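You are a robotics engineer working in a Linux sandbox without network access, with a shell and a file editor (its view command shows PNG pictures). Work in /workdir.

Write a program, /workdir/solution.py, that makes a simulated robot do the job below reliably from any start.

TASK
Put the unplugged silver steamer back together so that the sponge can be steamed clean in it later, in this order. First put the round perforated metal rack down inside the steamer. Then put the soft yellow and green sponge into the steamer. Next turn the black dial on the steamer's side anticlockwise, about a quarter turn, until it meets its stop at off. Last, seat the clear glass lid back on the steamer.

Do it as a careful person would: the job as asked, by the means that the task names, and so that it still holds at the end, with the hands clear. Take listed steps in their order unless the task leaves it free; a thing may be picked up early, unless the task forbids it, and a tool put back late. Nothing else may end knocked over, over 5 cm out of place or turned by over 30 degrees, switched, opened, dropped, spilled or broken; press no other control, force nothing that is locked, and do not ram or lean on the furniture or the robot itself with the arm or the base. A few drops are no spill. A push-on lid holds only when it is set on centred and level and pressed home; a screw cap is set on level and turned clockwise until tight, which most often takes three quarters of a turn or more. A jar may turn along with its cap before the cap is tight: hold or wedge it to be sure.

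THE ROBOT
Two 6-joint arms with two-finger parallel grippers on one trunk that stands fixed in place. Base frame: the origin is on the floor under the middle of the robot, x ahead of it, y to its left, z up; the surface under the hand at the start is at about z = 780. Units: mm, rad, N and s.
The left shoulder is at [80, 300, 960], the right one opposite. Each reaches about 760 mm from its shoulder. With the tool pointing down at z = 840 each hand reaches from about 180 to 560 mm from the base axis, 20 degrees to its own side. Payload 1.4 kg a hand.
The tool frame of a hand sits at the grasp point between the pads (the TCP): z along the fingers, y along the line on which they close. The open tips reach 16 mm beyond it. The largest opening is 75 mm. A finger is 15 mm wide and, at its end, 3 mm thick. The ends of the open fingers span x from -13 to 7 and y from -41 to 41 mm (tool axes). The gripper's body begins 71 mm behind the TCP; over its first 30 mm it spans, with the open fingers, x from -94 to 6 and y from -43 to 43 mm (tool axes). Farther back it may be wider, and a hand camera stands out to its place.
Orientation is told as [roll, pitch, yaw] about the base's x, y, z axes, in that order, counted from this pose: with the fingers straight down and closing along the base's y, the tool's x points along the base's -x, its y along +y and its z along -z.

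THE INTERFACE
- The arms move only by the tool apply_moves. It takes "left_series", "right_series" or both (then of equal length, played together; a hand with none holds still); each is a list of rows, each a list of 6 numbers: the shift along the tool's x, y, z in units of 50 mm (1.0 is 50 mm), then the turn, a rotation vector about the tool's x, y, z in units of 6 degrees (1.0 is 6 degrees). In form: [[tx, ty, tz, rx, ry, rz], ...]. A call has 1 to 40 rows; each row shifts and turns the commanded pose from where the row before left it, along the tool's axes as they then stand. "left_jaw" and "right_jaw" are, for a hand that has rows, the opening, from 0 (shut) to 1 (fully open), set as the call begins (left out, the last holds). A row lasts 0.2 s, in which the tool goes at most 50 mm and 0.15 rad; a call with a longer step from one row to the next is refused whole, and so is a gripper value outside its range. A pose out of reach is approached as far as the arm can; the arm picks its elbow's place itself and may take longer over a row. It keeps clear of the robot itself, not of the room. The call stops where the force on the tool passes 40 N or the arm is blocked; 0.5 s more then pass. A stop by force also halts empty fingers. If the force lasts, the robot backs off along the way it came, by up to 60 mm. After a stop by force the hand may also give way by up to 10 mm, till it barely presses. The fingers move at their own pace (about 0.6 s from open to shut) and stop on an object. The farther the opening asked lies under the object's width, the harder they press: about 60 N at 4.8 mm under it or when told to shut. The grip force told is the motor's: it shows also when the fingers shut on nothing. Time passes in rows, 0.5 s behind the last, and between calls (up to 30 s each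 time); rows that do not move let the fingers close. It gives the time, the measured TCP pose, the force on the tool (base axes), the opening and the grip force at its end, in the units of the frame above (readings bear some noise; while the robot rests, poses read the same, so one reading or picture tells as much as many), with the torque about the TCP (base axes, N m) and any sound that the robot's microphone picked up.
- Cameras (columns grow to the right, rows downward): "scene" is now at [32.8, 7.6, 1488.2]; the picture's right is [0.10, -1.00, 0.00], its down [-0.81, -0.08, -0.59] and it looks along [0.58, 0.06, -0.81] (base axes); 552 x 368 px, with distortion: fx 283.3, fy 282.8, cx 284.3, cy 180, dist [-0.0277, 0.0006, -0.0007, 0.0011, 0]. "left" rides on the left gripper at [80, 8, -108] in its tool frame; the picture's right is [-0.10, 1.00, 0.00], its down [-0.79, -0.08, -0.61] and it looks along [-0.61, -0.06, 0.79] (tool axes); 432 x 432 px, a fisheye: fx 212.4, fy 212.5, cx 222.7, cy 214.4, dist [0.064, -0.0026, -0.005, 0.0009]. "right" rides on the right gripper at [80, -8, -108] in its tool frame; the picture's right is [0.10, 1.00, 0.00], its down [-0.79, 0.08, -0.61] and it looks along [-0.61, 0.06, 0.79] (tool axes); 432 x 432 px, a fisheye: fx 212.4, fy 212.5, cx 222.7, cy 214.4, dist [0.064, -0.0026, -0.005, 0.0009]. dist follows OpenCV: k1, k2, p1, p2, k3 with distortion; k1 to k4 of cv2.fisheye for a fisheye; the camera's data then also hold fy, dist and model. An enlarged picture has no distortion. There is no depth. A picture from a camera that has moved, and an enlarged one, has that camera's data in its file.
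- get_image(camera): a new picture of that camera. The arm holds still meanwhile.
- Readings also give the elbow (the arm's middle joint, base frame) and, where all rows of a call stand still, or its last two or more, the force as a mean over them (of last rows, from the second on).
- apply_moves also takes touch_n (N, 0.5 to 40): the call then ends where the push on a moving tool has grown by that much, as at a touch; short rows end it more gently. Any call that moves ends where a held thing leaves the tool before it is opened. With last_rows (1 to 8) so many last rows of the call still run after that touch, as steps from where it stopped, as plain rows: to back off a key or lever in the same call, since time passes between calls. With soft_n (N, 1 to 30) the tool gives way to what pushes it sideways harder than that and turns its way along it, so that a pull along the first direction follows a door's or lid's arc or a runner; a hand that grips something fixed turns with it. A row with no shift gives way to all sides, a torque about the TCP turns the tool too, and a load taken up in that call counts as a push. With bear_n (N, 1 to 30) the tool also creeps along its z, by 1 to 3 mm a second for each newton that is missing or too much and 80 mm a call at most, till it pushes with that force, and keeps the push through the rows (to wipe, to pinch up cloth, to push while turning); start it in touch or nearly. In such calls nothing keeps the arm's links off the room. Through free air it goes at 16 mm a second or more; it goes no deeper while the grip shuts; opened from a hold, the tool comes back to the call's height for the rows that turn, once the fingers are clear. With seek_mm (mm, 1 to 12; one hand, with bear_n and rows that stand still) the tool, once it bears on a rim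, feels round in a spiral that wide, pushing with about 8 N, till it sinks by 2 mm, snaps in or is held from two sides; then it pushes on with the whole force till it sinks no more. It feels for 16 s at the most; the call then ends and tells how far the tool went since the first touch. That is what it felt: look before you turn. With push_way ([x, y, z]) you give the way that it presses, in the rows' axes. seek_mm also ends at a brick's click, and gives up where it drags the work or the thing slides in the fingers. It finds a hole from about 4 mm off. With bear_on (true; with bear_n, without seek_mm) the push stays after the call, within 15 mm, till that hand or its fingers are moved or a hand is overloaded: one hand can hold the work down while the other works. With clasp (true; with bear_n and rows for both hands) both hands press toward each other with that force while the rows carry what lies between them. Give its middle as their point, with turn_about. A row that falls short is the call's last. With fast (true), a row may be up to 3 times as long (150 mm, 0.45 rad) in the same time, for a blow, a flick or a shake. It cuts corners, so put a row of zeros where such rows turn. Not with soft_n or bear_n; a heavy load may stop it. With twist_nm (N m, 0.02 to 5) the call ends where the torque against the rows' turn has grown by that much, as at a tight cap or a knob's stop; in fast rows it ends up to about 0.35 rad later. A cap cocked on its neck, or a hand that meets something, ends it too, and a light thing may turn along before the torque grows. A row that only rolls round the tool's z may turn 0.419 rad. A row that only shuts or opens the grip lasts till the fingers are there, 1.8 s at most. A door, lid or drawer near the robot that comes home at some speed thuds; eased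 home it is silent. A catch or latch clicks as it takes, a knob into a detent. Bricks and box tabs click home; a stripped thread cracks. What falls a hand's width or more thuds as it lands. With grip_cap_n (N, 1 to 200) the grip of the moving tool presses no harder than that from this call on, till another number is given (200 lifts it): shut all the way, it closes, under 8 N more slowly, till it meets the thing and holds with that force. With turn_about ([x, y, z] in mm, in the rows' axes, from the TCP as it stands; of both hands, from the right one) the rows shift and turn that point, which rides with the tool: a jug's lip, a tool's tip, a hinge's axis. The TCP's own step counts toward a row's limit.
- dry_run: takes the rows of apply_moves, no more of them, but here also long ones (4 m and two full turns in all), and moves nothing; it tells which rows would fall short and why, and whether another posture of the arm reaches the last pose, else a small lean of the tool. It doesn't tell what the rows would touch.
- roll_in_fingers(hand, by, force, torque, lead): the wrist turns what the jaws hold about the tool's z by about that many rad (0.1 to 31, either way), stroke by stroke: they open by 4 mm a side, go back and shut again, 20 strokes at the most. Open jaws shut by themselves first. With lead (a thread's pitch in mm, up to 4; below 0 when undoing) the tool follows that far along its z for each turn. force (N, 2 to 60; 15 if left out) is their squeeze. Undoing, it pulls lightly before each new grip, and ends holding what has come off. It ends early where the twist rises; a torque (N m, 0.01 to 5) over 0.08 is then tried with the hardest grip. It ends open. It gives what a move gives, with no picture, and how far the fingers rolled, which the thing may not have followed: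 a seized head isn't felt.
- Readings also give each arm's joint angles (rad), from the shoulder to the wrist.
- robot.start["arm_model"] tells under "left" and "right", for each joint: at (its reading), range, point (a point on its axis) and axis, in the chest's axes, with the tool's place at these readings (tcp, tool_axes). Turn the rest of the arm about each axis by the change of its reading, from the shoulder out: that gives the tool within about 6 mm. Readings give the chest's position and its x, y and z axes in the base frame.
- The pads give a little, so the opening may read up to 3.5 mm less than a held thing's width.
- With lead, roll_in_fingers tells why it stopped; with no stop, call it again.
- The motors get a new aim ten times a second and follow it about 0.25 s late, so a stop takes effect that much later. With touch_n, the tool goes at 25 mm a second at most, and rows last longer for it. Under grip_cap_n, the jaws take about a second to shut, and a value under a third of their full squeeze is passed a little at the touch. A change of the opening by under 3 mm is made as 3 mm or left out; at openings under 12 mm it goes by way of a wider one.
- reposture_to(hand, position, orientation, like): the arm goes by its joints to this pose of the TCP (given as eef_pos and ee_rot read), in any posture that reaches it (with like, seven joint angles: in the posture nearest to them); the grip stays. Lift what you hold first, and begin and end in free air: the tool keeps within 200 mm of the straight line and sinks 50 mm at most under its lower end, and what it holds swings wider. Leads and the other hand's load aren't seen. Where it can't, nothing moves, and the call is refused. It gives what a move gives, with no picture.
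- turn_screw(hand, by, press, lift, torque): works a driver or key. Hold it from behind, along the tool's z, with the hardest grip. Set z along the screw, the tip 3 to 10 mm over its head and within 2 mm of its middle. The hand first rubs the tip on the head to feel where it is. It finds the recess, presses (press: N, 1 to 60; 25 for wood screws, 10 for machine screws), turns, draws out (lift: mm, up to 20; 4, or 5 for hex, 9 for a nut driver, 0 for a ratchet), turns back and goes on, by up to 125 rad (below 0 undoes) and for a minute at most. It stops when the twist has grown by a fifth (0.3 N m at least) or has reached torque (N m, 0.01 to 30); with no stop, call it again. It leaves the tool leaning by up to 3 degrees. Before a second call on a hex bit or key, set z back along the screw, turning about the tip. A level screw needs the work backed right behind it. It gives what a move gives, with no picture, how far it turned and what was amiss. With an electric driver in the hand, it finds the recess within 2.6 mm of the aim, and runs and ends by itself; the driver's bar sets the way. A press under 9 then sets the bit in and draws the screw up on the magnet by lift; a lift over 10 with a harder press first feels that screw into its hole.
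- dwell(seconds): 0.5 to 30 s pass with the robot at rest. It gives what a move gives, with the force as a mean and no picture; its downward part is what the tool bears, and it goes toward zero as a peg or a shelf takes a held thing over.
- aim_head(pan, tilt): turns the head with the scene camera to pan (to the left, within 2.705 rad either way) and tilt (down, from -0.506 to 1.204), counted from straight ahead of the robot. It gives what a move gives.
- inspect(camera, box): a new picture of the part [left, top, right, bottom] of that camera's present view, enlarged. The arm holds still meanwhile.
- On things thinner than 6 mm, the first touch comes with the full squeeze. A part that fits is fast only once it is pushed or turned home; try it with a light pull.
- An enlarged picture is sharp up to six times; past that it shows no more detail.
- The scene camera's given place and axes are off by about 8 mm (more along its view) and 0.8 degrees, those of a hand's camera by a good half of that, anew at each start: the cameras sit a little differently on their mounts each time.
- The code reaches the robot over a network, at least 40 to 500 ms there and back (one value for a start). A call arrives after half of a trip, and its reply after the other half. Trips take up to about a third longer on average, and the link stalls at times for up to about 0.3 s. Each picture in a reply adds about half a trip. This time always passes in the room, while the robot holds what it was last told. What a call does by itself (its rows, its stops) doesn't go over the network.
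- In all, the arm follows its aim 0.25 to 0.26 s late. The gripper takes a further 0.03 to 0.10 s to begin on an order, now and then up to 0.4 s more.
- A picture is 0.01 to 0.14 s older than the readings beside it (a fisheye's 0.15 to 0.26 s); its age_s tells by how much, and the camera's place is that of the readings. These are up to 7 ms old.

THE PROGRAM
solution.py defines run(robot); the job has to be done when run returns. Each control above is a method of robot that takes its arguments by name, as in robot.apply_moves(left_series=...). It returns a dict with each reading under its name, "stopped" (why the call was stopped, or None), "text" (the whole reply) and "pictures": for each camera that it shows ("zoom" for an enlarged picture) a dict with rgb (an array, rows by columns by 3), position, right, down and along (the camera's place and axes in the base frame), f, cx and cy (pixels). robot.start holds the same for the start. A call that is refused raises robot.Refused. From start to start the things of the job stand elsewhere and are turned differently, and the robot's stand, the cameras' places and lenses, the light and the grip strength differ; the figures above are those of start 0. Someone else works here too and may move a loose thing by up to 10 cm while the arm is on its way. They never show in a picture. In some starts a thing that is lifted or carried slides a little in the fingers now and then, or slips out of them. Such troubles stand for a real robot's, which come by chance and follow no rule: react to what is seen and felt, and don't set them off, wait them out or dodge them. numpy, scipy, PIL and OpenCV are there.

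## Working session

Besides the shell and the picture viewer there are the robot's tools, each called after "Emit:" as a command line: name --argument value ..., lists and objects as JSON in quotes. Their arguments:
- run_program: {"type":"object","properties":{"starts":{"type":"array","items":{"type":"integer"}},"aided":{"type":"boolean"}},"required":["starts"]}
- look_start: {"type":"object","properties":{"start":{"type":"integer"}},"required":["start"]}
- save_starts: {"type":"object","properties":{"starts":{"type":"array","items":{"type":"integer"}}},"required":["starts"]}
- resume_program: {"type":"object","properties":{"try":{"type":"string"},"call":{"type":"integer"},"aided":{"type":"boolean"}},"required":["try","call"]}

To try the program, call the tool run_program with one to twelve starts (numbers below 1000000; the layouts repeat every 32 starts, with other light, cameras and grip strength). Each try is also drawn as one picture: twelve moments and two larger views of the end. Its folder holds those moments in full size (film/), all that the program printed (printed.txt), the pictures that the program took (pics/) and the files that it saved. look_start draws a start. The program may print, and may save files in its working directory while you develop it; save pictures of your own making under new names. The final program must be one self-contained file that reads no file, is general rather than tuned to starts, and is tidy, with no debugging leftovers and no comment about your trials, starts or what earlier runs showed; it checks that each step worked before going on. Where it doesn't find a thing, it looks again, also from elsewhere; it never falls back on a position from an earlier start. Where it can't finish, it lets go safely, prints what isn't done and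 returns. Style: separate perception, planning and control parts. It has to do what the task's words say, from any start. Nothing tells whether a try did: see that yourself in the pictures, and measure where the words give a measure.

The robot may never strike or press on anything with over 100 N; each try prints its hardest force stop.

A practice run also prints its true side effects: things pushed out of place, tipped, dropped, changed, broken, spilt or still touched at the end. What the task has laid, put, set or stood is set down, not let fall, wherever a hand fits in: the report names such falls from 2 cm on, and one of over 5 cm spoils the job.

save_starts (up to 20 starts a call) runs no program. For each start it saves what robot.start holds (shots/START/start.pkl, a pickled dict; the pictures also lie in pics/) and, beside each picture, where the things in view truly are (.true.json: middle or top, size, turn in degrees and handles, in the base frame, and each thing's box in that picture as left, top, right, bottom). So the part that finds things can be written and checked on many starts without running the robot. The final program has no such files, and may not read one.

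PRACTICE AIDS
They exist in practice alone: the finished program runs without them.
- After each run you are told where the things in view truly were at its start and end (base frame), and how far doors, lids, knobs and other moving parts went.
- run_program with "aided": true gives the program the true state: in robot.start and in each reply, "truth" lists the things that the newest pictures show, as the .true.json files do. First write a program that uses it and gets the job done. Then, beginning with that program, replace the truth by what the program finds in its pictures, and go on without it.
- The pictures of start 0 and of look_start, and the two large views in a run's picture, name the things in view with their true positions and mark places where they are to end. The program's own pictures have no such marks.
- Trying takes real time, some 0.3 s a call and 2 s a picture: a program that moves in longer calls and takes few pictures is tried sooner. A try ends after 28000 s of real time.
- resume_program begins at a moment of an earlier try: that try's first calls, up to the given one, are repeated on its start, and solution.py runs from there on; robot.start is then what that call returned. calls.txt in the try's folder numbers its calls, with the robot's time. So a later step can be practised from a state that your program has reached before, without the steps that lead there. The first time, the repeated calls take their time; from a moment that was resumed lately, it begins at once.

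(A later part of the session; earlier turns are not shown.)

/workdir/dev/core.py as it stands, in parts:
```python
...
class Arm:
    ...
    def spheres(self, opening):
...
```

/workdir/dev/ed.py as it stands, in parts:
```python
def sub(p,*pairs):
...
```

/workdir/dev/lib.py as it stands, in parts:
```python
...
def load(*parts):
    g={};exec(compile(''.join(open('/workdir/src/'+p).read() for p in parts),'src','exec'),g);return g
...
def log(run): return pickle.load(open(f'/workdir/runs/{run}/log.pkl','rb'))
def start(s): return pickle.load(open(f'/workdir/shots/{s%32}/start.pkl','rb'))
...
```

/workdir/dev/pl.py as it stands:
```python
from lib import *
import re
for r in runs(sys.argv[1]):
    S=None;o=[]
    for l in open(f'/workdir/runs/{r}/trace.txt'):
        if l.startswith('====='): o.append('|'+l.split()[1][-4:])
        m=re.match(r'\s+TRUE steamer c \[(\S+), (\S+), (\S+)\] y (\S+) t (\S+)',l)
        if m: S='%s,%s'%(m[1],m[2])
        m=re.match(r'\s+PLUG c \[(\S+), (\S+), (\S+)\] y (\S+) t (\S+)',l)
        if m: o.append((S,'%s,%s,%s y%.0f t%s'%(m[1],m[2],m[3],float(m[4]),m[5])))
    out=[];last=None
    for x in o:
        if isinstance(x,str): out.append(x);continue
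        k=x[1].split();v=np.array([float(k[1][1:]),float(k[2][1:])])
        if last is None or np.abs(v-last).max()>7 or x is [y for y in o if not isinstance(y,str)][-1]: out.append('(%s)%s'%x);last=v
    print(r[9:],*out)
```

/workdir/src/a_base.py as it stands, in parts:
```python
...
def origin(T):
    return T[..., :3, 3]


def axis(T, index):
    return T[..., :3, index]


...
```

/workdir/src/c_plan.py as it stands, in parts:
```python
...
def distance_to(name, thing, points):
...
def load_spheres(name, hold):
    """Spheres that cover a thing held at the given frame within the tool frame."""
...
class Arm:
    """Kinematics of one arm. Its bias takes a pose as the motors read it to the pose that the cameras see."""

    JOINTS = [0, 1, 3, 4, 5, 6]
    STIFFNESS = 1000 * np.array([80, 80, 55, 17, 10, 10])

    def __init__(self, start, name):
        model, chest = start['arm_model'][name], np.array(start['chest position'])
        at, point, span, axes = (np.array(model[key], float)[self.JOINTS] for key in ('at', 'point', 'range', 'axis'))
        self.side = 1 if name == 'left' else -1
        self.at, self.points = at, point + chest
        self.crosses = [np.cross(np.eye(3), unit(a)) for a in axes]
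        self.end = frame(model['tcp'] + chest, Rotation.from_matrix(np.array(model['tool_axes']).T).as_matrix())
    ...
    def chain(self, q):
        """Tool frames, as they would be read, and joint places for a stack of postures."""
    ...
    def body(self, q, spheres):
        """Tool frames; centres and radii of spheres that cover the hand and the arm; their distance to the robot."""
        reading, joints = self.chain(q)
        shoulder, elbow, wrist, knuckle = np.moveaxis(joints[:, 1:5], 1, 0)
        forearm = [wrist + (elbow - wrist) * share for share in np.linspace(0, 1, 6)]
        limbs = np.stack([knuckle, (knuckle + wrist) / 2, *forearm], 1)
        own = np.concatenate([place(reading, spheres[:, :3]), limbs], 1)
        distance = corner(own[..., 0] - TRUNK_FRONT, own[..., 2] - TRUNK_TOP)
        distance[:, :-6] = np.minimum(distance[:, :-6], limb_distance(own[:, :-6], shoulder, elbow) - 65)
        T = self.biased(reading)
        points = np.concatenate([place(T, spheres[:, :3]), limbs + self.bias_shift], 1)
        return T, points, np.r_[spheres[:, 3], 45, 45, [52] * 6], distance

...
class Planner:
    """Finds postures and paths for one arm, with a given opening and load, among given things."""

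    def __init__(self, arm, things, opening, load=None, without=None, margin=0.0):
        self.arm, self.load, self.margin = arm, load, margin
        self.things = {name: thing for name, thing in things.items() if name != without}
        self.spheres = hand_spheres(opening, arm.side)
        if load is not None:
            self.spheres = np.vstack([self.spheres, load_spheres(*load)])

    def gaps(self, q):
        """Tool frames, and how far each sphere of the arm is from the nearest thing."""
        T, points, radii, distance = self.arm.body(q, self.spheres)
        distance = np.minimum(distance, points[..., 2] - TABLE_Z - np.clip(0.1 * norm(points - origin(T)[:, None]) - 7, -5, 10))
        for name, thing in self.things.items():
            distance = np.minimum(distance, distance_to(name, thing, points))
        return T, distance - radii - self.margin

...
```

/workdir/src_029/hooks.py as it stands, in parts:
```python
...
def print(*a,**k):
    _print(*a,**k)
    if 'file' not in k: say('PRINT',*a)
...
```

```bash
cd /workdir/dev; cat > z1.py <<'E'
from lib import *
g=load('a_base.py','b_see.py','b_things.py','c_plan.py','c_steps.py');globals().update({k:v for k,v in g.items() if k not in('load','start')})
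L=log('030_start66')
st=start(66)
arm=Arm(st,'right')
print(arm.points)
for e in L:
    if e['n'] in (169,184,239,241):
        q=np.array(e['readings']['right_joint angles'])[Arm.JOINTS]
        T,j=arm.chain(q[None]);print(e['n'],np.degrees(q),origin(T[0]));print(j[0])
        P=Planner(arm,e['things'],75,None,'sponge')
        T,gaps=P.gaps(q[None]);print(gaps[0,-8:],gaps.min())
        print(e['truth'].get('steamer'))
        T,pts,r,d=arm.body(q[None],P.spheres);print(pts[0,-8:]);print(distance_to('steamer',e['things']['steamer'],pts)[0,-8:]);print(origin(e['things']['steamer']),axis(e['things']['steamer'],0))
E
python z1.py; sed -n 165,176p ../runs/030_start66/calls.txt | cut -c1-200
```

```text
[[  60.2 -299.9  919.1]
 [  80.2 -299.8  960. ]
 [ 198.4 -299.5 1196.1]
 [ 440.8 -298.7 1126.4]
 [ 481.  -298.6 1052.8]
 [ 441.8 -298.9 1017.1]]
169 [ 26.4  26.   93.8  59.   92.2 -49.6] [ 395.5 -177.8  888.1]
[[  60.2 -299.9  919.1]
 [  78.1 -291.   960. ]
 [ 181.9 -239.5 1197.3]
 [ 398.9 -131.7 1127.5]
 [ 435.7 -113.4 1054.4]
 [ 401.5 -131.9 1018.3]]
[ -1.4  38.7  72.2 110.5 153.4 198.7 241.2 247. ] -9.54911801364308
{'name': 'food steamer', 'centre': [535.0, -7.0, 900.0], 'size': [270.0, 206.0, 240.0], 'yaw': -87.0, 'tilt': 0, 'foot_top_z': [780.0, 1020.0], 'handles': [[543.0, -132.0, 982.0], [528.0, 118.0, 982.0]]}
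[[ 435.7 -113.4 1054.4]
 [ 417.3 -122.5 1090.9]
 [ 398.9 -131.7 1127.5]
 [ 355.5 -153.2 1141.5]
 [ 312.1 -174.8 1155.4]
 [ 268.7 -196.4 1169.4]
 [ 225.3 -217.9 1183.3]
 [ 181.9 -239.5 1197.3]]
[ 43.6  83.7 124.2 162.5 205.4 250.7 297.5 345.1]
[ 516.5   -5.5 1020. ] [-1.  -0.1  0. ]
184 [ 25.8  26.4  92.7  60.1  91.6 -49.6] [ 396.8 -179.6  890. ]
[[  60.2 -299.9  919.1]
 [  78.2 -291.2  960. ]
 [ 184.  -240.1 1196.5]
 [ 403.  -134.3 1129.6]
 [ 439.5 -116.7 1056.2]
 [ 404.7 -134.6 1020.3]]
[  0.2  40.1  73.6 110.7 152.8 197.6 241.6 246.4] -7.8224129970125045
{'name': 'food steamer', 'centre': [535.0, -7.0, 900.0], 'size': [270.0, 206.0, 240.0], 'yaw': -87.0, 'tilt': 0, 'foot_top_z': [780.0, 1020.0], 'handles': [[543.0, -132.0, 982.0], [527.0, 118.0, 982.0]]}
[[ 439.5 -116.7 1056.2]
 [ 421.2 -125.5 1092.9]
 [ 403.  -134.3 1129.6]
 [ 359.2 -155.5 1143. ]
 [ 315.4 -176.6 1156.4]
 [ 271.6 -197.8 1169.7]
 [ 227.8 -219.  1183.1]
 [ 184.  -240.1 1196.5]]
[ 45.2  85.1 125.6 162.7 204.8 249.6 296.  343.3]
[ 516.3   -5.5 1020. ] [-1.  -0.1  0. ]
239 [  1.8   9.4 116.9  49.9  84.  106.2] [ 382.2 -230.5  890.2]
[[  60.2 -299.9  919.1]
 [  80.2 -299.2  960. ]
 [ 123.3 -298.  1220.5]
 [ 356.2 -290.7 1123.8]
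 [ 400.5 -289.4 1052.7]
 [ 363.3 -286.8 1015. ]]
[135.7 161.8 185.5 220.1 233.8 237.6 249.8 268.5] 60.86130464357694
{'name': 'food steamer', 'centre': [535.0, -7.0, 900.0], 'size': [270.0, 206.0, 240.0], 'yaw': -86.0, 'tilt': 0, 'foot_top_z': [780.0, 1020.0], 'handles': [[543.0, -132.0, 982.0], [527.0, 118.0, 982.0]]}
[[ 400.5 -289.4 1052.7]
 [ 378.3 -290.  1088.2]
 [ 356.2 -290.7 1123.8]
 [ 309.6 -292.2 1143.2]
 [ 263.  -293.6 1162.5]
 [ 216.4 -295.1 1181.8]
 [ 169.9 -296.5 1201.2]
 [ 123.3 -298.  1220.5]]
[180.7 206.8 237.5 272.1 307.3 345.2 385.2 426.8]
[ 516.3   -5.5 1020. ] [-1.  -0.1  0. ]
241 [  0.2  15.6 121.2  41.   84.3 102.8] [ 381.2 -239.7  842.2]
[[  60.2 -299.9  919.1]
 [  80.2 -299.8  960. ]
 [ 151.2 -299.7 1214.3]
 [ 362.6 -299.  1076.9]
 [ 405.  -298.9 1004.5]
 [ 366.8 -295.4  967.8]]
[131.8 148.4 165.  202.6 212.9 221.2 238.1 262.3] 43.260837867515214
{'name': 'food steamer', 'centre': [535.0, -7.0, 900.0], 'size': [270.0, 206.0, 240.0], 'yaw': -86.0, 'tilt': 0, 'foot_top_z': [780.0, 1020.0], 'handles': [[543.0, -132.0, 982.0], [527.0, 118.0, 982.0]]}
[[ 405.  -298.9 1004.5]
 [ 383.8 -298.9 1040.7]
 [ 362.6 -299.  1076.9]
 [ 320.3 -299.1 1104.4]
 [ 278.  -299.3 1131.9]
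 [ 235.8 -299.4 1159.3]
 [ 193.5 -299.5 1186.8]
 [ 151.2 -299.7 1214.3]]
[176.8 193.4 217.  254.6 290.2 326.3 365.  405.6]
[ 516.3   -5.5 1020. ] [-1.  -0.1  0. ]
165 428.2 s apply_moves
166 428.4 s get_image
167 436.9 s apply_moves
168 437.1 s get_image
169 437.6 s get_image
170 440.6 s apply_moves
171 443.0 s apply_moves
172 444.8 s apply_moves
173 447.6 s apply_moves
174 448.5 s reposture_to
175 457.0 s apply_moves
176 457.2 s get_image
```

```bash
cd /workdir/dev; cat ed.py; cat k12.py; cat sm.py
```

```text
def sub(p,*pairs):
    p='/workdir/src/'+p;s=open(p).read()
    for a,b in pairs:
        if isinstance(a,tuple):
            i=s.index(a[0]);j=s.index(a[1],i) if a[1] else len(s);s=s[:i]+b+s[j:]
        else:
            assert a in s,(p,a);s=s.replace(a,b)
    open(p,'w').write(s)
from lib import *
globals().update(load('a_base.py','b_see.py','b_things.py','c_plan.py','c_steps.py'))
st=start(2);arm=Arm(st,'right');rng=np.random.default_rng(1);cam=st['pictures']['right']
def seen(q,hold,S):
    v=View(cam);tool0=frame(st['right_eef_pos'],Rotation.from_euler('xyz',st['right_ee_rot']).as_matrix()*[-1,1,-1]);T=arm.tool(q);v.camera=T@np.linalg.inv(tool0)@v.camera
    px=v.project(place(S,ring(100)[:,0]));inside=(px.min(1)>3)&(px.max(1)<429)&(norm(px-216)<255)
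    c=np.array([[x,y,z] for x in(-1,1) for y in(-1,1) for z in(-1,1)])*SPONGE_HALF;h=cv2.convexHull(v.project(place(T@hold,c)))
    hid=np.array([cv2.pointPolygonTest(h,tuple(map(float,p)),False)>0 for p in px])|((px[:,1]>200)&(abs(px[:,0]-222)<60+(px[:,1]-200)*.6))
    return (inside&~hid).mean()
for S in([503,-10],[415,-40],[500,40],[526,-24],[468,-57],[400,30]):
  for dip in(70,94):
    things={'steamer':frame([*S,1020.],rotation(Z*3.1))};hold=sponge_hold(rad(dip));arm.forget_bias();rim=origin(things['steamer'])
    P=lambda m=0:Planner(arm,things,68,('sponge',hold),margin=m);path,m=plan_sponge_entry(P());o=['%.2f'%seen(path[0],hold,things['steamer'])]
    for back,up,down in((100,200,0),(130,200,30),(80,240,0),(150,170,0)):
        q=plan_look(P(15),rim-Z*down,rim+Z*up-back*heading(arm.bearing(rim)),path[0]);o.append('%.2f(%.0f %.0f)'%(seen(q,hold,things['steamer']),np.degrees(norm(q-path[0])),norm(origin(arm.tool(q)-arm.tool(path[0])))))
    for i in range(2):
        arm.bias_shift=unit(rng.normal(size=3))*20;r=plan_sponge_entry(P(),path[-1]);o.append('| %.0f(%.0f)'%(r[1],np.degrees(norm(r[0][0]-path[0]))))
    print(S,dip,'%.0f'%m,*o)
"""sm.py RUN : one-glance summary of each start from the traces"""
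from lib import *
import re
for r in runs(sys.argv[1]):
    L=open(f'/workdir/runs/{r}/trace.txt').read().split('\n');last={};first={};step='';ev=[];tl=[]
    for l in L:
        if l.startswith('====='): step=l.split()[1]
        m=re.match(r'\s+TRUE (\w+) c (\[.*?\])(.*)',l)
        if m:
            c=np.array(eval(m[2]));rest=dict(zip(m[3].split()[::2],map(float,m[3].split()[1::2])));n=m[1];last[n]=(c,rest);first.setdefault(n,(c,rest))
        if l.startswith('PRINT'): ev.append(l[6:90])
        if '!!' in l and 'click' not in l: ev.append(re.sub(r'\s+',' ',l)[:110])
        m=re.match(r'\s+rack_inside (\S+) .* tilt (\S+)',l)
        if m: tl.append('%s/%.0f(%s)'%(m[1][1:],float(m[2]),'%.0f'%last['rack'][1]['t']))
    S=last['steamer'][0]
    def rel(n): return '%s %s t%s'%(n,(last[n][0]-S*[1,1,0]).astype(int).tolist(),last[n][1].get('t','')) if n in last else n+' ?'
    print(r[9:],'pot',first['steamer'][0][:2].astype(int),'moved %.0f'%np.linalg.norm(S-first['steamer'][0]),rel('rack'),*tl,rel('sponge'),'dial',last.get('dial',(0,{}))[1].get('n'),rel('lid'))
    for e in ev[:int(sys.argv[2]) if len(sys.argv)>2 else 8]: print('      ',e)
```

```bash
cd /workdir/dev; cp -r ../src ../src_030; python - <<'E'
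from ed import sub
sub('c_plan.py',
('''    """Finds postures and paths for one arm, with a given opening and load, among given things."""
''','''    """Finds postures and paths for one arm, with a given opening and load, among given things.

    While the fingers go for one thing, which is then left out, the wrist gives the others a wider berth.
    """
'''),
('''            self.spheres = np.vstack([self.spheres, load_spheres(*load)])
''','''            self.spheres = np.vstack([self.spheres, load_spheres(*load)])
        self.berth = np.r_[np.zeros(len(self.spheres)), np.full(len(Arm.LIMB_RADII), 0 if without is None else 22)]
'''),
('distance = np.minimum(distance, distance_to(name, thing, points))','distance = np.minimum(distance, distance_to(name, thing, points) - self.berth)'),
('np.r_[spheres[:, 3], 45, 45, [52] * 6]','np.r_[spheres[:, 3], self.LIMB_RADII]'),
('''    STIFFNESS = 1000''','''    LIMB_RADII = [45] * 2 + [52] * 6
    STIFFNESS = 1000'''))
E
cat k11.py | head -40; cat k10.py | head -30
```

```text
from lib import *
globals().update(load('a_base.py','b_see.py','b_things.py','c_plan.py','c_steps.py'))
import time
st=start(2);arm=Arm(st,'right');rng=np.random.default_rng(1)
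L=log('029_start66');print('model err',max(norm(origin(arm.chain(np.array(e['readings']['right_joint angles'])[Arm.JOINTS][None])[0][0])-e['readings']['right_eef_pos']) for e in L))
for S,leg in(([503,-10],25),([415,-40],34),([500,40],-35),([526,-24],25),([489,51],43)):
    things={'steamer':frame([*S,1020.],rotation(Z*3.1))};hold=rack_hold(arm,rad(leg));arm.forget_bias()
    P=lambda:Planner(arm,things,3,('rack',hold));path,m=plan_rack_entry(P());o=[]
    for i in range(5):
        arm.bias_shift=unit(rng.normal(size=3))*20 if i else np.array([-17.,-4,-9])
        r=[plan_rack_entry(P(),s) for s in(path[-1],np.array(path[-1:]),None)]
        o.append('/'.join('%.0f(%.0f)'%(x[1],np.degrees(norm(x[0][0]-path[0]))) for x in r))
    print(S,'%.0f'%m,*o)
from k4 import *
globals().update(load('a_base.py','b_see.py','b_things.py','c_plan.py','c_steps.py','d_hand.py'))
exec(open('/workdir/src/hooks.py').read().split('def describe')[1].join(['def describe','']).split('def thing')[0])
for s in (1,7,13,3,25,0,23,19,2,29,30):
    T={n:tf(s,n) for n in('steamer','rack','sponge','lid')};st=start(s);A=[Arm(st,n) for n in('left','right')];a=A[0];o=[]
    for dip in np.radians([25,32,39,46,53]):
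        hold=np.linalg.inv(frame(Z*KNOB_HEIGHT,tool_axes(0.0,dip)));P=Planner(a,{'steamer':T['steamer']},45)
        q,m=plan_lid_hover(P,hold);L=a.tool(q)@hold
        q2,m2=P.posture(held(hold,level_goal(origin(T['steamer'])+Z*38.5)),q)
        o.append('%2.0f %3.0f/%3.0f e%.2f|%.0f e%.2f'%(m,apart(L,T['steamer']),origin(L)[2]-1020,q[2],m2,q2[2]))
    near=plan_steamer_place(A,T);S=T['steamer'];b=np.mean([x.bearing(origin(S)) for x in A]);r=[]
    for x in A:
        for at in(S,near):
            p=plan_rim_approach(Planner(x,{k:T[k] for k in T if k!='steamer'},52),at,S,heading(b+x.side*math.pi/2),x.seeds(origin(at),6,0.,.4));r.append('['+describe(x.tool(p[-1])).split('][')[1]+'%.2f'%p[-1][2])
    print(s,'L%.0f'%a.reach(S),*o[:4],*r,sep='  ')
```

```bash
cd /workdir; ./mk.sh hooks.py x3.py; cat src/x3.py
```

```text
_attempt=attempt
def attempt(step,*a,**k):
    JOB[0]=step.__self__;say('=====',step.__name__)
    return _attempt(step,*a,**k)
```

Emit:
run_program --starts '[66,39,44,46,47,50,52,54,56,57,58,60]' --aided true

```text
start 66: the program ran to its end; ended at 585 s after 238 calls; force stops 0; side effects: none; picture: runs/031_start66/film.png
truly, at the start (base frame, mm): steaming rack middle [653.0, -278.0, 810.0], turned -110.0 degrees; food steamer middle [648.0, -15.0, 900.0], turned -86.0 degrees; sponge middle [390.0, -214.0, 796.0]; food steamer heat dial middle [533.0, -23.0, 832.0], turned to 120.0 degrees (shut 210.0, open 0.0); food steamer lid middle [419.0, 298.0, 811.0], turned 168.0 degrees
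truly, at the end (base frame, mm): food steamer middle [630.0, -14.0, 900.0], turned -87.0 degrees; food steamer heat dial middle [515.0, -20.0, 832.0], turned to 209.8 degrees (shut 210.0, open 0.0); food steamer lid middle [630.0, -13.0, 1045.0], turned 111.0 degrees
truly, parts that move: food steamer heat dial turns from 210 (shut) to 0 (open) degrees: 120 at the start, 117.6 to 210 on the way, 209.8 at the end

start 39: the program ran to its end; ended at 640 s after 269 calls; force stops 0; side effects: none; picture: runs/031_start39/film.png
truly, at the start (base frame, mm): steaming rack middle [547.0, -332.0, 810.0], turned -7.0 degrees; food steamer middle [420.0, -73.0, 900.0], turned -8.0 degrees; sponge middle [352.0, -373.0, 796.0]; food steamer heat dial middle [405.0, -187.0, 832.0], turned to 120.0 degrees (shut 210.0, open 0.0); food steamer lid middle [405.0, 206.0, 811.0], turned -39.0 degrees; food steamer cord middle [624.0, -18.0, 789.0]
truly, at the end (base frame, mm): food steamer middle [419.0, -75.0, 900.0], turned -8.0 degrees; food steamer heat dial middle [402.0, -189.0, 832.0], turned to 209.9 degrees (shut 210.0, open 0.0); food steamer lid middle [418.0, -73.0, 1045.0], turned 4.0 degrees
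truly, parts that move: food steamer heat dial turns from 210 (shut) to 0 (open) degrees: 120 at the start, 118.4 to 210 on the way, 209.9 at the end
turn_dial: a move fell short: stopped in row 3 (right hand): the arm was blocked; the commanded pose is now the measured one
turn_dial: a move fell short: stopped in row 5 (right hand): the arm was blocked; the commanded pose is now the measured one
turn_dial: a move fell short: stopped in row 3 (right hand): the arm was blocked; the commanded pose is now the measured one
turn_dial: a move fell short: stopped in row 3 (right hand): the arm was blocked (forearm on something outside); the commanded pose is now the measured one
turn_dial: a move fell short: stopped in row 5 (right hand): the arm was blocked; the commanded pose is now the measured one

start 44: the program ran to its end; ended at 928 s after 503 calls; force stops 0; side effects: none; picture: runs/031_start44/film.png
truly, at the start (base frame, mm): steaming rack middle [643.0, -277.0, 810.0], turned 103.0 degrees; food steamer middle [594.0, -11.0, 900.0], turned -24.0 degrees; sponge middle [442.0, -279.0, 796.0]; food steamer heat dial middle [547.0, -116.0, 832.0], turned to 120.0 degrees (shut 210.0, open 0.0); food steamer lid middle [438.0, 294.0, 811.0], turned -87.0 degrees
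truly, at the end (base frame, mm): food steamer middle [602.0, -14.0, 900.0], turned -24.0 degrees; food steamer heat dial middle [556.0, -120.0, 832.0], turned to 210.0 degrees (shut 210.0, open 0.0); food steamer lid middle [601.0, -13.0, 1045.0], turned -93.0 degrees
truly, parts that move: food steamer heat dial turns from 210 (shut) to 0 (open) degrees: 120 at the start, 118.9 to 210 on the way, 210 at the end
return_steamer: a move fell short: stopped in row 4 (left hand): the held thing left the tool; the commanded pose is now the measured one
put_lid: the lid is not down on its seat
put_lid: the lid is not down on its seat
put_lid: a move fell short: stopped in row 8 (right hand): the held thing left the tool; the commanded pose is now the measured one
put_lid: the lid is not down on its seat
put_lid: the lid is not down on its seat

start 46: the program ran to its end; ended at 567 s after 251 calls; force stops 0; side effects: none; picture: runs/031_start46/film.png
truly, at the start (base frame, mm): steaming rack middle [623.0, -272.0, 810.0], turned 100.0 degrees; food steamer middle [591.0, -8.0, 900.0], turned -100.0 degrees; sponge middle [351.0, -219.0, 796.0]; food steamer heat dial middle [477.0, 12.0, 832.0], turned to 120.0 degrees (shut 210.0, open 0.0); food steamer lid middle [460.0, 304.0, 811.0], turned -103.0 degrees; net mat middle [747.0, -542.0, 782.0], its own corners [[898.0, -680.0, 783.0], [901.0, -407.0, 781.0], [612.0, -389.0, 781.0], [593.0, -677.0, 782.0]], 100% lying open
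truly, at the end (base frame, mm): food steamer middle [600.0, -8.0, 900.0], turned -99.0 degrees; food steamer heat dial middle [486.0, 10.0, 832.0], turned to 210.0 degrees (shut 210.0, open 0.0); food steamer lid middle [599.0, -7.0, 1045.0], turned -162.0 degrees
truly, parts that move: food steamer heat dial turns from 210 (shut) to 0 (open) degrees: 120 at the start, 118.4 to 210 on the way, 210 at the end
return_steamer: a move fell short: stopped in row 1 (right hand): the held thing left the tool; the commanded pose is now the measured one

start 47: the program ran to its end; ended at 488 s after 204 calls; force stops 0; side effects: none; picture: runs/031_start47/film.png
truly, at the start (base frame, mm): steaming rack middle [628.0, -262.0, 810.0], turned -33.0 degrees; food steamer middle [587.0, 40.0, 900.0], turned -72.0 degrees; sponge middle [406.0, -247.0, 796.0]; food steamer heat dial middle [478.0, 4.0, 832.0], turned to 120.0 degrees (shut 210.0, open 0.0); food steamer lid middle [411.0, 327.0, 811.0], turned -180.0 degrees; net mat middle [747.0, -542.0, 782.0], its own corners [[898.0, -680.0, 783.0], [901.0, -407.0, 781.0], [612.0, -389.0, 781.0], [593.0, -677.0, 782.0]], 100% lying open; food steamer plug middle [770.0, -80.0, 801.0], turned 90.0 degrees
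truly, at the end (base frame, mm): steaming rack middle [596.0, 43.0, 865.0], turned 40.0 degrees; food steamer middle [597.0, 44.0, 900.0], turned -73.0 degrees; sponge middle [594.0, 40.0, 911.0]; food steamer heat dial middle [487.0, 11.0, 832.0], turned to 120.0 degrees (shut 210.0, open 0.0); food steamer lid middle [411.0, 327.0, 811.0], turned -180.0 degrees
truly, parts that move: food steamer heat dial turns from 210 (shut) to 0 (open) degrees: 120 at the start, 120 to 120 on the way, 120 at the end
return_steamer: the steamer is not back in its place
turn_dial: the right hand does not see the dial on this side
turn_dial: the left hand does not see the dial on this side
turn_dial: the right hand does not see the dial on this side
turn_dial: the left hand does not see the dial on this side
turn_dial: the right hand does not see the dial on this side
turn_dial: the left hand does not see the dial on this side
Not done: turn the dial off, seat the lid.

start 50: the program ran to its end; ended at 606 s after 242 calls; force stops 0; side effects: none; picture: runs/031_start50/film.png
truly, at the start (base frame, mm): steaming rack middle [628.0, -223.0, 810.0], turned -52.0 degrees; food steamer middle [603.0, 50.0, 900.0], turned -90.0 degrees; sponge middle [422.0, -299.0, 796.0]; food steamer heat dial middle [488.0, 50.0, 832.0], turned to 120.0 degrees (shut 210.0, open 0.0); food steamer lid middle [372.0, 300.0, 811.0], turned 96.0 degrees; net mat middle [747.0, -492.0, 782.0], its own corners [[898.0, -630.0, 783.0], [901.0, -357.0, 781.0], [612.0, -339.0, 781.0], [593.0, -627.0, 782.0]], 100% lying open
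truly, at the end (base frame, mm): food steamer middle [595.0, 54.0, 900.0], turned -89.0 degrees; food steamer heat dial middle [479.0, 51.0, 832.0], turned to 210.0 degrees (shut 210.0, open 0.0); food steamer lid middle [593.0, 54.0, 1045.0], turned 30.0 degrees
truly, parts that move: food steamer heat dial turns from 210 (shut) to 0 (open) degrees: 120 at the start, 118.8 to 210 on the way, 210 at the end

start 52: the program ran to its end; ended at 658 s after 334 calls; force stops 0; side effects: none; picture: runs/031_start52/film.png
truly, at the start (base frame, mm): steaming rack middle [633.0, -245.0, 810.0], turned -178.0 degrees; food steamer middle [591.0, 44.0, 900.0], turned -91.0 degrees; sponge middle [483.0, -219.0, 796.0]; food steamer heat dial middle [476.0, 47.0, 832.0], turned to 120.0 degrees (shut 210.0, open 0.0); food steamer lid middle [424.0, 334.0, 811.0], turned 74.0 degrees; net mat middle [747.0, -492.0, 782.0], its own corners [[898.0, -630.0, 783.0], [901.0, -357.0, 781.0], [612.0, -339.0, 781.0], [593.0, -627.0, 782.0]], 100% lying open
truly, at the end (base frame, mm): food steamer middle [585.0, 49.0, 900.0], turned -91.0 degrees; food steamer heat dial middle [470.0, 52.0, 832.0], turned to 210.0 degrees (shut 210.0, open 0.0); food steamer lid middle [588.0, 50.0, 1045.0], turned 93.0 degrees
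truly, parts that move: food steamer heat dial turns from 210 (shut) to 0 (open) degrees: 120 at the start, 118.9 to 210 on the way, 210 at the end
put_lid: the lid is not down on its seat
put_lid: the lid is not down on its seat

start 54: the program ran to its end; ended at 519 s after 226 calls; force stops 0; side effects: none; picture: runs/031_start54/film.png
truly, at the start (base frame, mm): steaming rack middle [604.0, -294.0, 810.0], turned -98.0 degrees; food steamer middle [549.0, -9.0, 900.0], turned -15.0 degrees; sponge middle [336.0, -316.0, 796.0]; food steamer heat dial middle [520.0, -121.0, 832.0], turned to 120.0 degrees (shut 210.0, open 0.0); food steamer lid middle [442.0, 296.0, 811.0], turned 120.0 degrees; food steamer cord middle [737.0, 61.0, 792.0]; net mat middle [747.0, -542.0, 782.0], its own corners [[898.0, -680.0, 783.0], [901.0, -407.0, 781.0], [612.0, -389.0, 781.0], [593.0, -677.0, 782.0]], 100% lying open
truly, at the end (base frame, mm): food steamer middle [546.0, -10.0, 900.0], turned -14.0 degrees; food steamer heat dial middle [518.0, -121.0, 832.0], turned to 209.9 degrees (shut 210.0, open 0.0); food steamer lid middle [545.0, -9.0, 1045.0], turned 52.0 degrees
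truly, parts that move: food steamer heat dial turns from 210 (shut) to 0 (open) degrees: 120 at the start, 120 to 210 on the way, 209.9 at the end

start 56: the program ran to its end; ended at 579 s after 251 calls; force stops 0; side effects: none; picture: runs/031_start56/film.png
truly, at the start (base frame, mm): steaming rack middle [615.0, -326.0, 810.0], turned -14.0 degrees; food steamer middle [567.0, -51.0, 900.0], turned -87.0 degrees; sponge middle [410.0, -355.0, 796.0]; food steamer heat dial middle [452.0, -58.0, 832.0], turned to 120.0 degrees (shut 210.0, open 0.0); food steamer lid middle [546.0, 261.0, 811.0], turned -90.0 degrees
truly, at the end (base frame, mm): food steamer middle [572.0, -60.0, 900.0], turned -86.0 degrees; food steamer heat dial middle [457.0, -68.0, 832.0], turned to 210.0 degrees (shut 210.0, open 0.0); food steamer lid middle [574.0, -60.0, 1045.0], turned -141.0 degrees
truly, parts that move: food steamer heat dial turns from 210 (shut) to 0 (open) degrees: 120 at the start, 118.4 to 210 on the way, 210 at the end
put_lid: a move fell short: stopped in row 8 (left hand): the held thing left the tool; the commanded pose is now the measured one

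start 57: the program ran to its end; ended at 428 s after 177 calls; force stops 0; side effects: none; picture: runs/031_start57/film.png
truly, at the start (base frame, mm): steaming rack middle [527.0, -284.0, 810.0], turned 59.0 degrees; food steamer middle [503.0, 0.0, 900.0], turned -90.0 degrees; sponge middle [304.0, -359.0, 796.0]; food steamer heat dial middle [388.0, 0.0, 832.0], turned to 120.0 degrees (shut 210.0, open 0.0); food steamer lid middle [260.0, 238.0, 811.0], turned 84.0 degrees; net mat middle [647.0, -542.0, 782.0], its own corners [[798.0, -680.0, 783.0], [801.0, -407.0, 781.0], [512.0, -389.0, 781.0], [493.0, -677.0, 782.0]], 100% lying open; raw flower cracker middle [778.0, 220.0, 786.0]; raw flower cracker middle [759.0, 128.0, 786.0]; food steamer cord middle [715.0, 27.0, 793.0]; net mat middle [713.0, -600.0, 784.0], its own corners [[866.0, -735.0, 783.0], [848.0, -448.0, 782.0], [574.0, -452.0, 782.0], [566.0, -738.0, 785.0]], 100% lying open; net mat middle [723.0, -630.0, 782.0], its own corners [[865.0, -776.0, 782.0], [856.0, -474.0, 782.0], [594.0, -471.0, 781.0], [590.0, -785.0, 782.0]], 100% lying open
truly, at the end (base frame, mm): food steamer middle [503.0, 0.0, 900.0], turned -90.0 degrees; food steamer heat dial middle [388.0, 0.0, 832.0], turned to 210.0 degrees (shut 210.0, open 0.0); food steamer lid middle [502.0, 1.0, 1045.0], turned 137.0 degrees
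truly, parts that move: food steamer heat dial turns from 210 (shut) to 0 (open) degrees: 120 at the start, 118 to 210 on the way, 210 at the end

start 58: the program ran to its end; ended at 471 s after 209 calls; force stops 0; side effects: none; picture: runs/031_start58/film.png
truly, at the start (base frame, mm): steaming rack middle [640.0, -270.0, 810.0], turned 90.0 degrees; food steamer middle [486.0, -21.0, 900.0], turned -29.0 degrees; sponge middle [492.0, -278.0, 796.0]; food steamer heat dial middle [431.0, -122.0, 832.0], turned to 120.0 degrees (shut 210.0, open 0.0); food steamer lid middle [372.0, 294.0, 811.0], turned 148.0 degrees; food steamer cord middle [717.0, 47.0, 791.0]; net mat middle [747.0, -542.0, 782.0], its own corners [[898.0, -680.0, 783.0], [901.0, -407.0, 781.0], [612.0, -389.0, 781.0], [593.0, -677.0, 782.0]], 100% lying open; food steamer plug middle [771.0, -80.0, 801.0], turned 90.0 degrees
truly, at the end (base frame, mm): food steamer middle [487.0, -21.0, 900.0], turned -29.0 degrees; food steamer heat dial middle [431.0, -122.0, 832.0], turned to 209.9 degrees (shut 210.0, open 0.0); food steamer lid middle [486.0, -22.0, 1045.0], turned 89.0 degrees
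truly, parts that move: food steamer heat dial turns from 210 (shut) to 0 (open) degrees: 120 at the start, 119.6 to 210 on the way, 209.9 at the end
put_lid: a move fell short: stopped in row 4 (left hand): the held thing left the tool; the commanded pose is now the measured one
put_lid: a move fell short: stopped in row 4 (left hand): the held thing left the tool; the commanded pose is now the measured one

start 60: the program ran to its end; ended at 410 s after 163 calls; force stops 0; side effects: none; picture: runs/031_start60/film.png
truly, at the start (base frame, mm): steaming rack middle [574.0, -294.0, 810.0], turned 91.0 degrees; food steamer middle [500.0, -27.0, 900.0], turned -83.0 degrees; sponge middle [280.0, -190.0, 796.0]; food steamer heat dial middle [385.0, -41.0, 832.0], turned to 120.0 degrees (shut 210.0, open 0.0); food steamer lid middle [546.0, 304.0, 811.0], turned 8.0 degrees; net mat middle [697.0, -542.0, 782.0], its own corners [[848.0, -680.0, 783.0], [851.0, -407.0, 781.0], [562.0, -389.0, 781.0], [543.0, -677.0, 782.0]], 100% lying open; raw flower cracker middle [828.0, 220.0, 786.0]
truly, at the end (base frame, mm): food steamer middle [498.0, -27.0, 900.0], turned -85.0 degrees; food steamer heat dial middle [383.0, -37.0, 832.0], turned to 209.9 degrees (shut 210.0, open 0.0); food steamer lid middle [497.0, -26.0, 1045.0], turned -50.0 degrees
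truly, parts that move: food steamer heat dial turns from 210 (shut) to 0 (open) degrees: 120 at the start, 118.4 to 210 on the way, 209.9 at the end
```

```bash
cd /workdir/dev; python sm.py 031 12; python pl.py 031
```

```text
39 pot [420 -73] moved 2 rack [2, -1, 865] t0.0 .70/45(45) .76/44(45) .94/3(0) sponge [-6, -13, 911] t dial 209.9 lid [-1, 2, 1045] t0.0
        !! 116 None [('the right forearm leant on something, up to 11 N', '')]
        !! 117 None [('the right forearm leant on something, up to 11 N', '')]
        !! 118 None [('the right forearm leant on something, up to 16 N', '')]
        !! 121 None [('the right forearm leant on something, up to 16 N', '')]
        !! 122 None [('the right forearm leant on something, up to 14 N', '')]
        !! 123 None [('the right forearm leant on something, up to 17 N', '')]
        !! 124 None [('the right forearm leant on something, up to 16 N', '')]
        !! 125 stopped in row 3 (right hand): the arm was blocked; the commanded pose is now the measured one [('the 
       turn_dial: a move fell short: stopped in row 3 (right hand): the arm was blocked; th
        !! 127 None [('the right forearm leant on something, up to 8 N', '')]
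        !! 140 None [('the right forearm leant on something, up to 10 N', '')]
        !! 141 None [('the right forearm leant on something, up to 13 N', '')]
44 pot [594 -11] moved 9 rack [0, -1, 865] t0.0 .61/44(45) .93/4(0) sponge [-14, -15, 911] t dial 210.0 lid [-1, 1, 1045] t0.0
        !! 145 stopped in row 4 (left hand): the held thing left the tool; the commanded pose is now the measured one
       return_steamer: a move fell short: stopped in row 4 (left hand): the held thing left
       put_lid: the lid is not down on its seat
       put_lid: the lid is not down on its seat
        !! 336 stopped in row 8 (right hand): the held thing left the tool; the commanded pose is now the measured on
       put_lid: a move fell short: stopped in row 8 (right hand): the held thing left the t
       put_lid: the lid is not down on its seat
       put_lid: the lid is not down on its seat
46 pot [591  -8] moved 9 rack [-1, 1, 865] t0.0 .69/45(45) .93/2(0) sponge [-21, -1, 911] t dial 210.0 lid [-1, 1, 1045] t0.0
        !! 144 stopped in row 4 (right hand): the held thing left the tool; the commanded pose is now the measured on
        !! 145 stopped in row 1 (right hand): the held thing left the tool; the commanded pose is now the measured on
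       return_steamer: a move fell short: stopped in row 1 (right hand): the held thing lef
47 pot [587  40] moved 11 rack [-1, -1, 865] t0.0 .65/44(45) .94/2(0) sponge [-3, -4, 911] t dial 120.0 lid [-186, 283, 811] t0.0
       return_steamer: the steamer is not back in its place
       turn_dial: the right hand does not see the dial on this side
       turn_dial: the left hand does not see the dial on this side
       turn_dial: the right hand does not see the dial on this side
       turn_dial: the left hand does not see the dial on this side
       turn_dial: the right hand does not see the dial on this side
       turn_dial: the left hand does not see the dial on this side
       Not done: turn the dial off, seat the lid.
50 pot [603  50] moved 9 rack [1, -2, 865] t0.0 .63/45(45) .93/1(1) sponge [-13, -14, 911] t dial 210.0 lid [-2, 0, 1045] t0.0
52 pot [591  44] moved 8 rack [1, -2, 865] t0.0 .59/45(45) .91/2(0) sponge [-12, -4, 911] t dial 210.0 lid [3, 1, 1045] t0.0
       put_lid: the lid is not down on its seat
       put_lid: the lid is not down on its seat
54 pot [549  -9] moved 3 rack [0, -2, 865] t0.0 .76/45(45) .83/44(45) .94/1(0) sponge [-11, -14, 911] t dial 209.9 lid [-1, 1, 1045] t0.0
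56 pot [567 -51] moved 10 rack [2, -2, 865] t0.0 .77/44(45) .87/43(45) .95/2(0) sponge [-10, -22, 911] t dial 210.0 lid [2, 0, 1045] t0.0
        !! 192 stopped in row 3 (left hand): the held thing left the tool; the commanded pose is now the measured one
        !! 212 stopped in row 8 (left hand): the held thing left the tool; the commanded pose is now the measured one
       put_lid: a move fell short: stopped in row 8 (left hand): the held thing left the to
57 pot [503   0] moved 0 rack [1, -3, 865] t0.0 .52/47(45) .87/0(0) sponge [-17, -8, 911] t dial 210.0 lid [-1, 1, 1045] t0.0
58 pot [486 -21] moved 1 rack [-1, 0, 865] t0.0 .65/44(45) .91/2(0) sponge [-27, -6, 911] t dial 209.9 lid [-1, -1, 1045] t0.0
        !! 141 stopped in row 4 (left hand): the held thing left the tool; the commanded pose is now the measured one
       put_lid: a move fell short: stopped in row 4 (left hand): the held thing left the to
        !! 160 stopped in row 4 (left hand): the held thing left the tool; the commanded pose is now the measured one
       put_lid: a move fell short: stopped in row 4 (left hand): the held thing left the to
60 pot [500 -27] moved 2 rack [1, -2, 865] t0.0 .71/45(45) .69/45(45) .92/1(0) sponge [-16, -9, 911] t dial 209.9 lid [-1, 1, 1045] t0.0
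66 pot [648 -15] moved 18 rack [0, 0, 865] t0.0 .65/56(56) .85/45(45) .83/45(45) .91/2(0) sponge [-15, -6, 911] t dial 209.8 lid [0, 1, 1045] t0.0
39 |pare |rack (420.0,-73.0)722.0,-130.0,801.0 y90 t5 |onge |amer |dial |_lid
44 |pare |rack (499.0,-12.0)820.0,-76.0,801.0 y125 t8 |onge |amer (485.0,-17.0)818.0,-73.0,801.0 y134 t9 (538.0,-16.0)816.0,-72.0,801.0 y117 t7 (564.0,-14.0)818.0,-71.0,801.0 y104 t8 (590.0,-13.0)820.0,-71.0,801.0 y94 t9 (602.0,-14.0)819.0,-71.0,801.0 y93 t6 |dial |_lid
46 |pare |rack (498.0,-8.0)764.0,-85.0,801.0 y118 t2 |onge |amer |dial |_lid
47 |pare (587.0,40.0)770.0,-80.0,801.0 y90 t0 |rack (509.0,2.0)768.0,-80.0,801.0 y99 t1 |onge |amer |dial (597.0,44.0)772.0,-80.0,801.0 y94 t7 |away
50 |pare |rack (507.0,-2.0)768.0,-31.0,801.0 y110 t2 |onge |amer |dial |_lid
52 |pare |rack (500.0,7.0)765.0,-33.0,801.0 y113 t2 |onge |amer |dial |_lid
54 |pare |rack (499.0,-15.0)771.0,-78.0,801.0 y108 t5 |onge |amer |dial (546.0,-9.0)771.0,-78.0,801.0 y99 t5 |_lid
56 |pare |rack (567.0,-51.0)770.0,-130.0,801.0 y90 t0 (491.0,-15.0)768.0,-130.0,801.0 y114 t1 |onge |amer |dial |_lid
57 |pare |rack (503.0,0.0)671.0,-80.0,801.0 y89 t3 |onge |amer |dial |_lid
58 |pare (486.0,-21.0)771.0,-80.0,801.0 y90 t2 |rack |onge |amer |dial |_lid
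60 |pare |rack (500.0,-27.0)720.0,-80.0,801.0 y90 t0 |onge |amer |dial |_lid
66 |pare |rack (534.0,-11.0)818.0,-79.0,801.0 y123 t4 |onge |amer |dial |_lid
```

```bash
cd /workdir/dev; grep -n "fit steamer measure\|TRUE steamer\|=====\|PRINT\|dial_turn" ../runs/031_start47/trace.txt | cut -c1-170 | awk '/TRUE steamer/{l=$0;next}{if(l)print l;l="";print}' | head -70
```

```text
1:===== prepare
5:      TRUE steamer c [587.0, 40.0, 900.0] y -72.0 t 0
17:===== put_rack
18:    16 fit steamer measure<find 0.61 [ 582.1   43.9 1019.8] yaw -72 tilt 0.4 high 55 off [ 0.  2. -0.] [  0.   0. -72.]
83:      TRUE steamer c [498.0, -2.0, 900.0] y -74.0 t 0
90:    48 fit steamer measure<find 0.59 [ 492.9    1.2 1019.9] yaw -74 tilt 0.5 high 33 off [ 1.  1. -0.] [ 0. -0. 16.]
134:      TRUE steamer c [498.0, -2.0, 900.0] y -75.0 t 0
157:===== put_sponge
158:    99 fit steamer measure<find 0.57 [ 493.1    1.3 1019.8] yaw -74 tilt 0.5 high 28 off [ 1.  1. -0.] [ 0. -0. 16.]
206:===== return_steamer
207:    132 fit steamer measure<find 0.56 [ 492.7    1.4 1020. ] yaw -75 tilt 0.4 high 30 off [ 1.  1. -0.] [  0.  -0. -75.]
296:      TRUE steamer c [597.0, 44.0, 900.0] y -73.0 t 0
303:    164 fit steamer measure<find 0.55 [ 591.7   48.3 1019.5] yaw -155 tilt 0.4 high 21 off [-2.  0. -0.] [  0.  -0. -65.]
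304:PRINT return_steamer: the steamer is not back in its place
305:    166 fit steamer measure<find 0.60 [ 591.5   48.1 1020. ] yaw -74 tilt 0.4 high 69 off [-3.  0. -0.] [ 0. -0. 16.]
306:===== turn_dial
307:    168 fit steamer measure<find 0.60 [ 591.4   48.1 1020.1] yaw -74 tilt 0.4 high 73 off [-3.  0.  0.] [ 0. -0. 16.]
312:    dial_turn 0.09 turn 4
313:PRINT turn_dial: the right hand does not see the dial on this side
315:    174 fit steamer measure<find 0.59 [ 591.3   48.1 1020.1] yaw -74 tilt 0.4 high 75 off [-3.  0.  0.] [ 0. -0. 16.]
319:    dial_turn 0.07 turn 80
320:PRINT turn_dial: the left hand does not see the dial on this side
322:    180 fit steamer measure<find 0.59 [ 591.4   48.1 1020.1] yaw -74 tilt 0.4 high 73 off [-3.  0.  0.] [ 0. -0. 16.]
326:    dial_turn 0.10 turn 13
327:PRINT turn_dial: the right hand does not see the dial on this side
329:    186 fit steamer measure<find 0.60 [ 591.3   48.1 1020.2] yaw -74 tilt 0.4 high 74 off [-3.  0.  0.] [ 0. -0. 16.]
333:    dial_turn 0.07 turn 87
334:PRINT turn_dial: the left hand does not see the dial on this side
336:    192 fit steamer measure<find 0.60 [ 592.    48.1 1019.7] yaw -74 tilt 0.4 high 55 off [ 4.  0. -0.] [  0.  -0. -14.]
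340:    dial_turn 0.10 turn 14
341:PRINT turn_dial: the right hand does not see the dial on this side
343:    198 fit steamer measure<find 0.59 [ 591.4   48.1 1020.1] yaw -74 tilt 0.4 high 72 off [-3.  0.  0.] [ 0. -0. 16.]
347:    dial_turn 0.06 turn 116
348:PRINT turn_dial: the left hand does not see the dial on this side
349:===== clear_away
351:    204 fit steamer measure<find 0.60 [ 591.4   48.1 1020.1] yaw -74 tilt 0.4 high 70 off [-3.  0.  0.] [ 0. -0. 16.]
352:PRINT Not done: turn the dial off, seat the lid.
```

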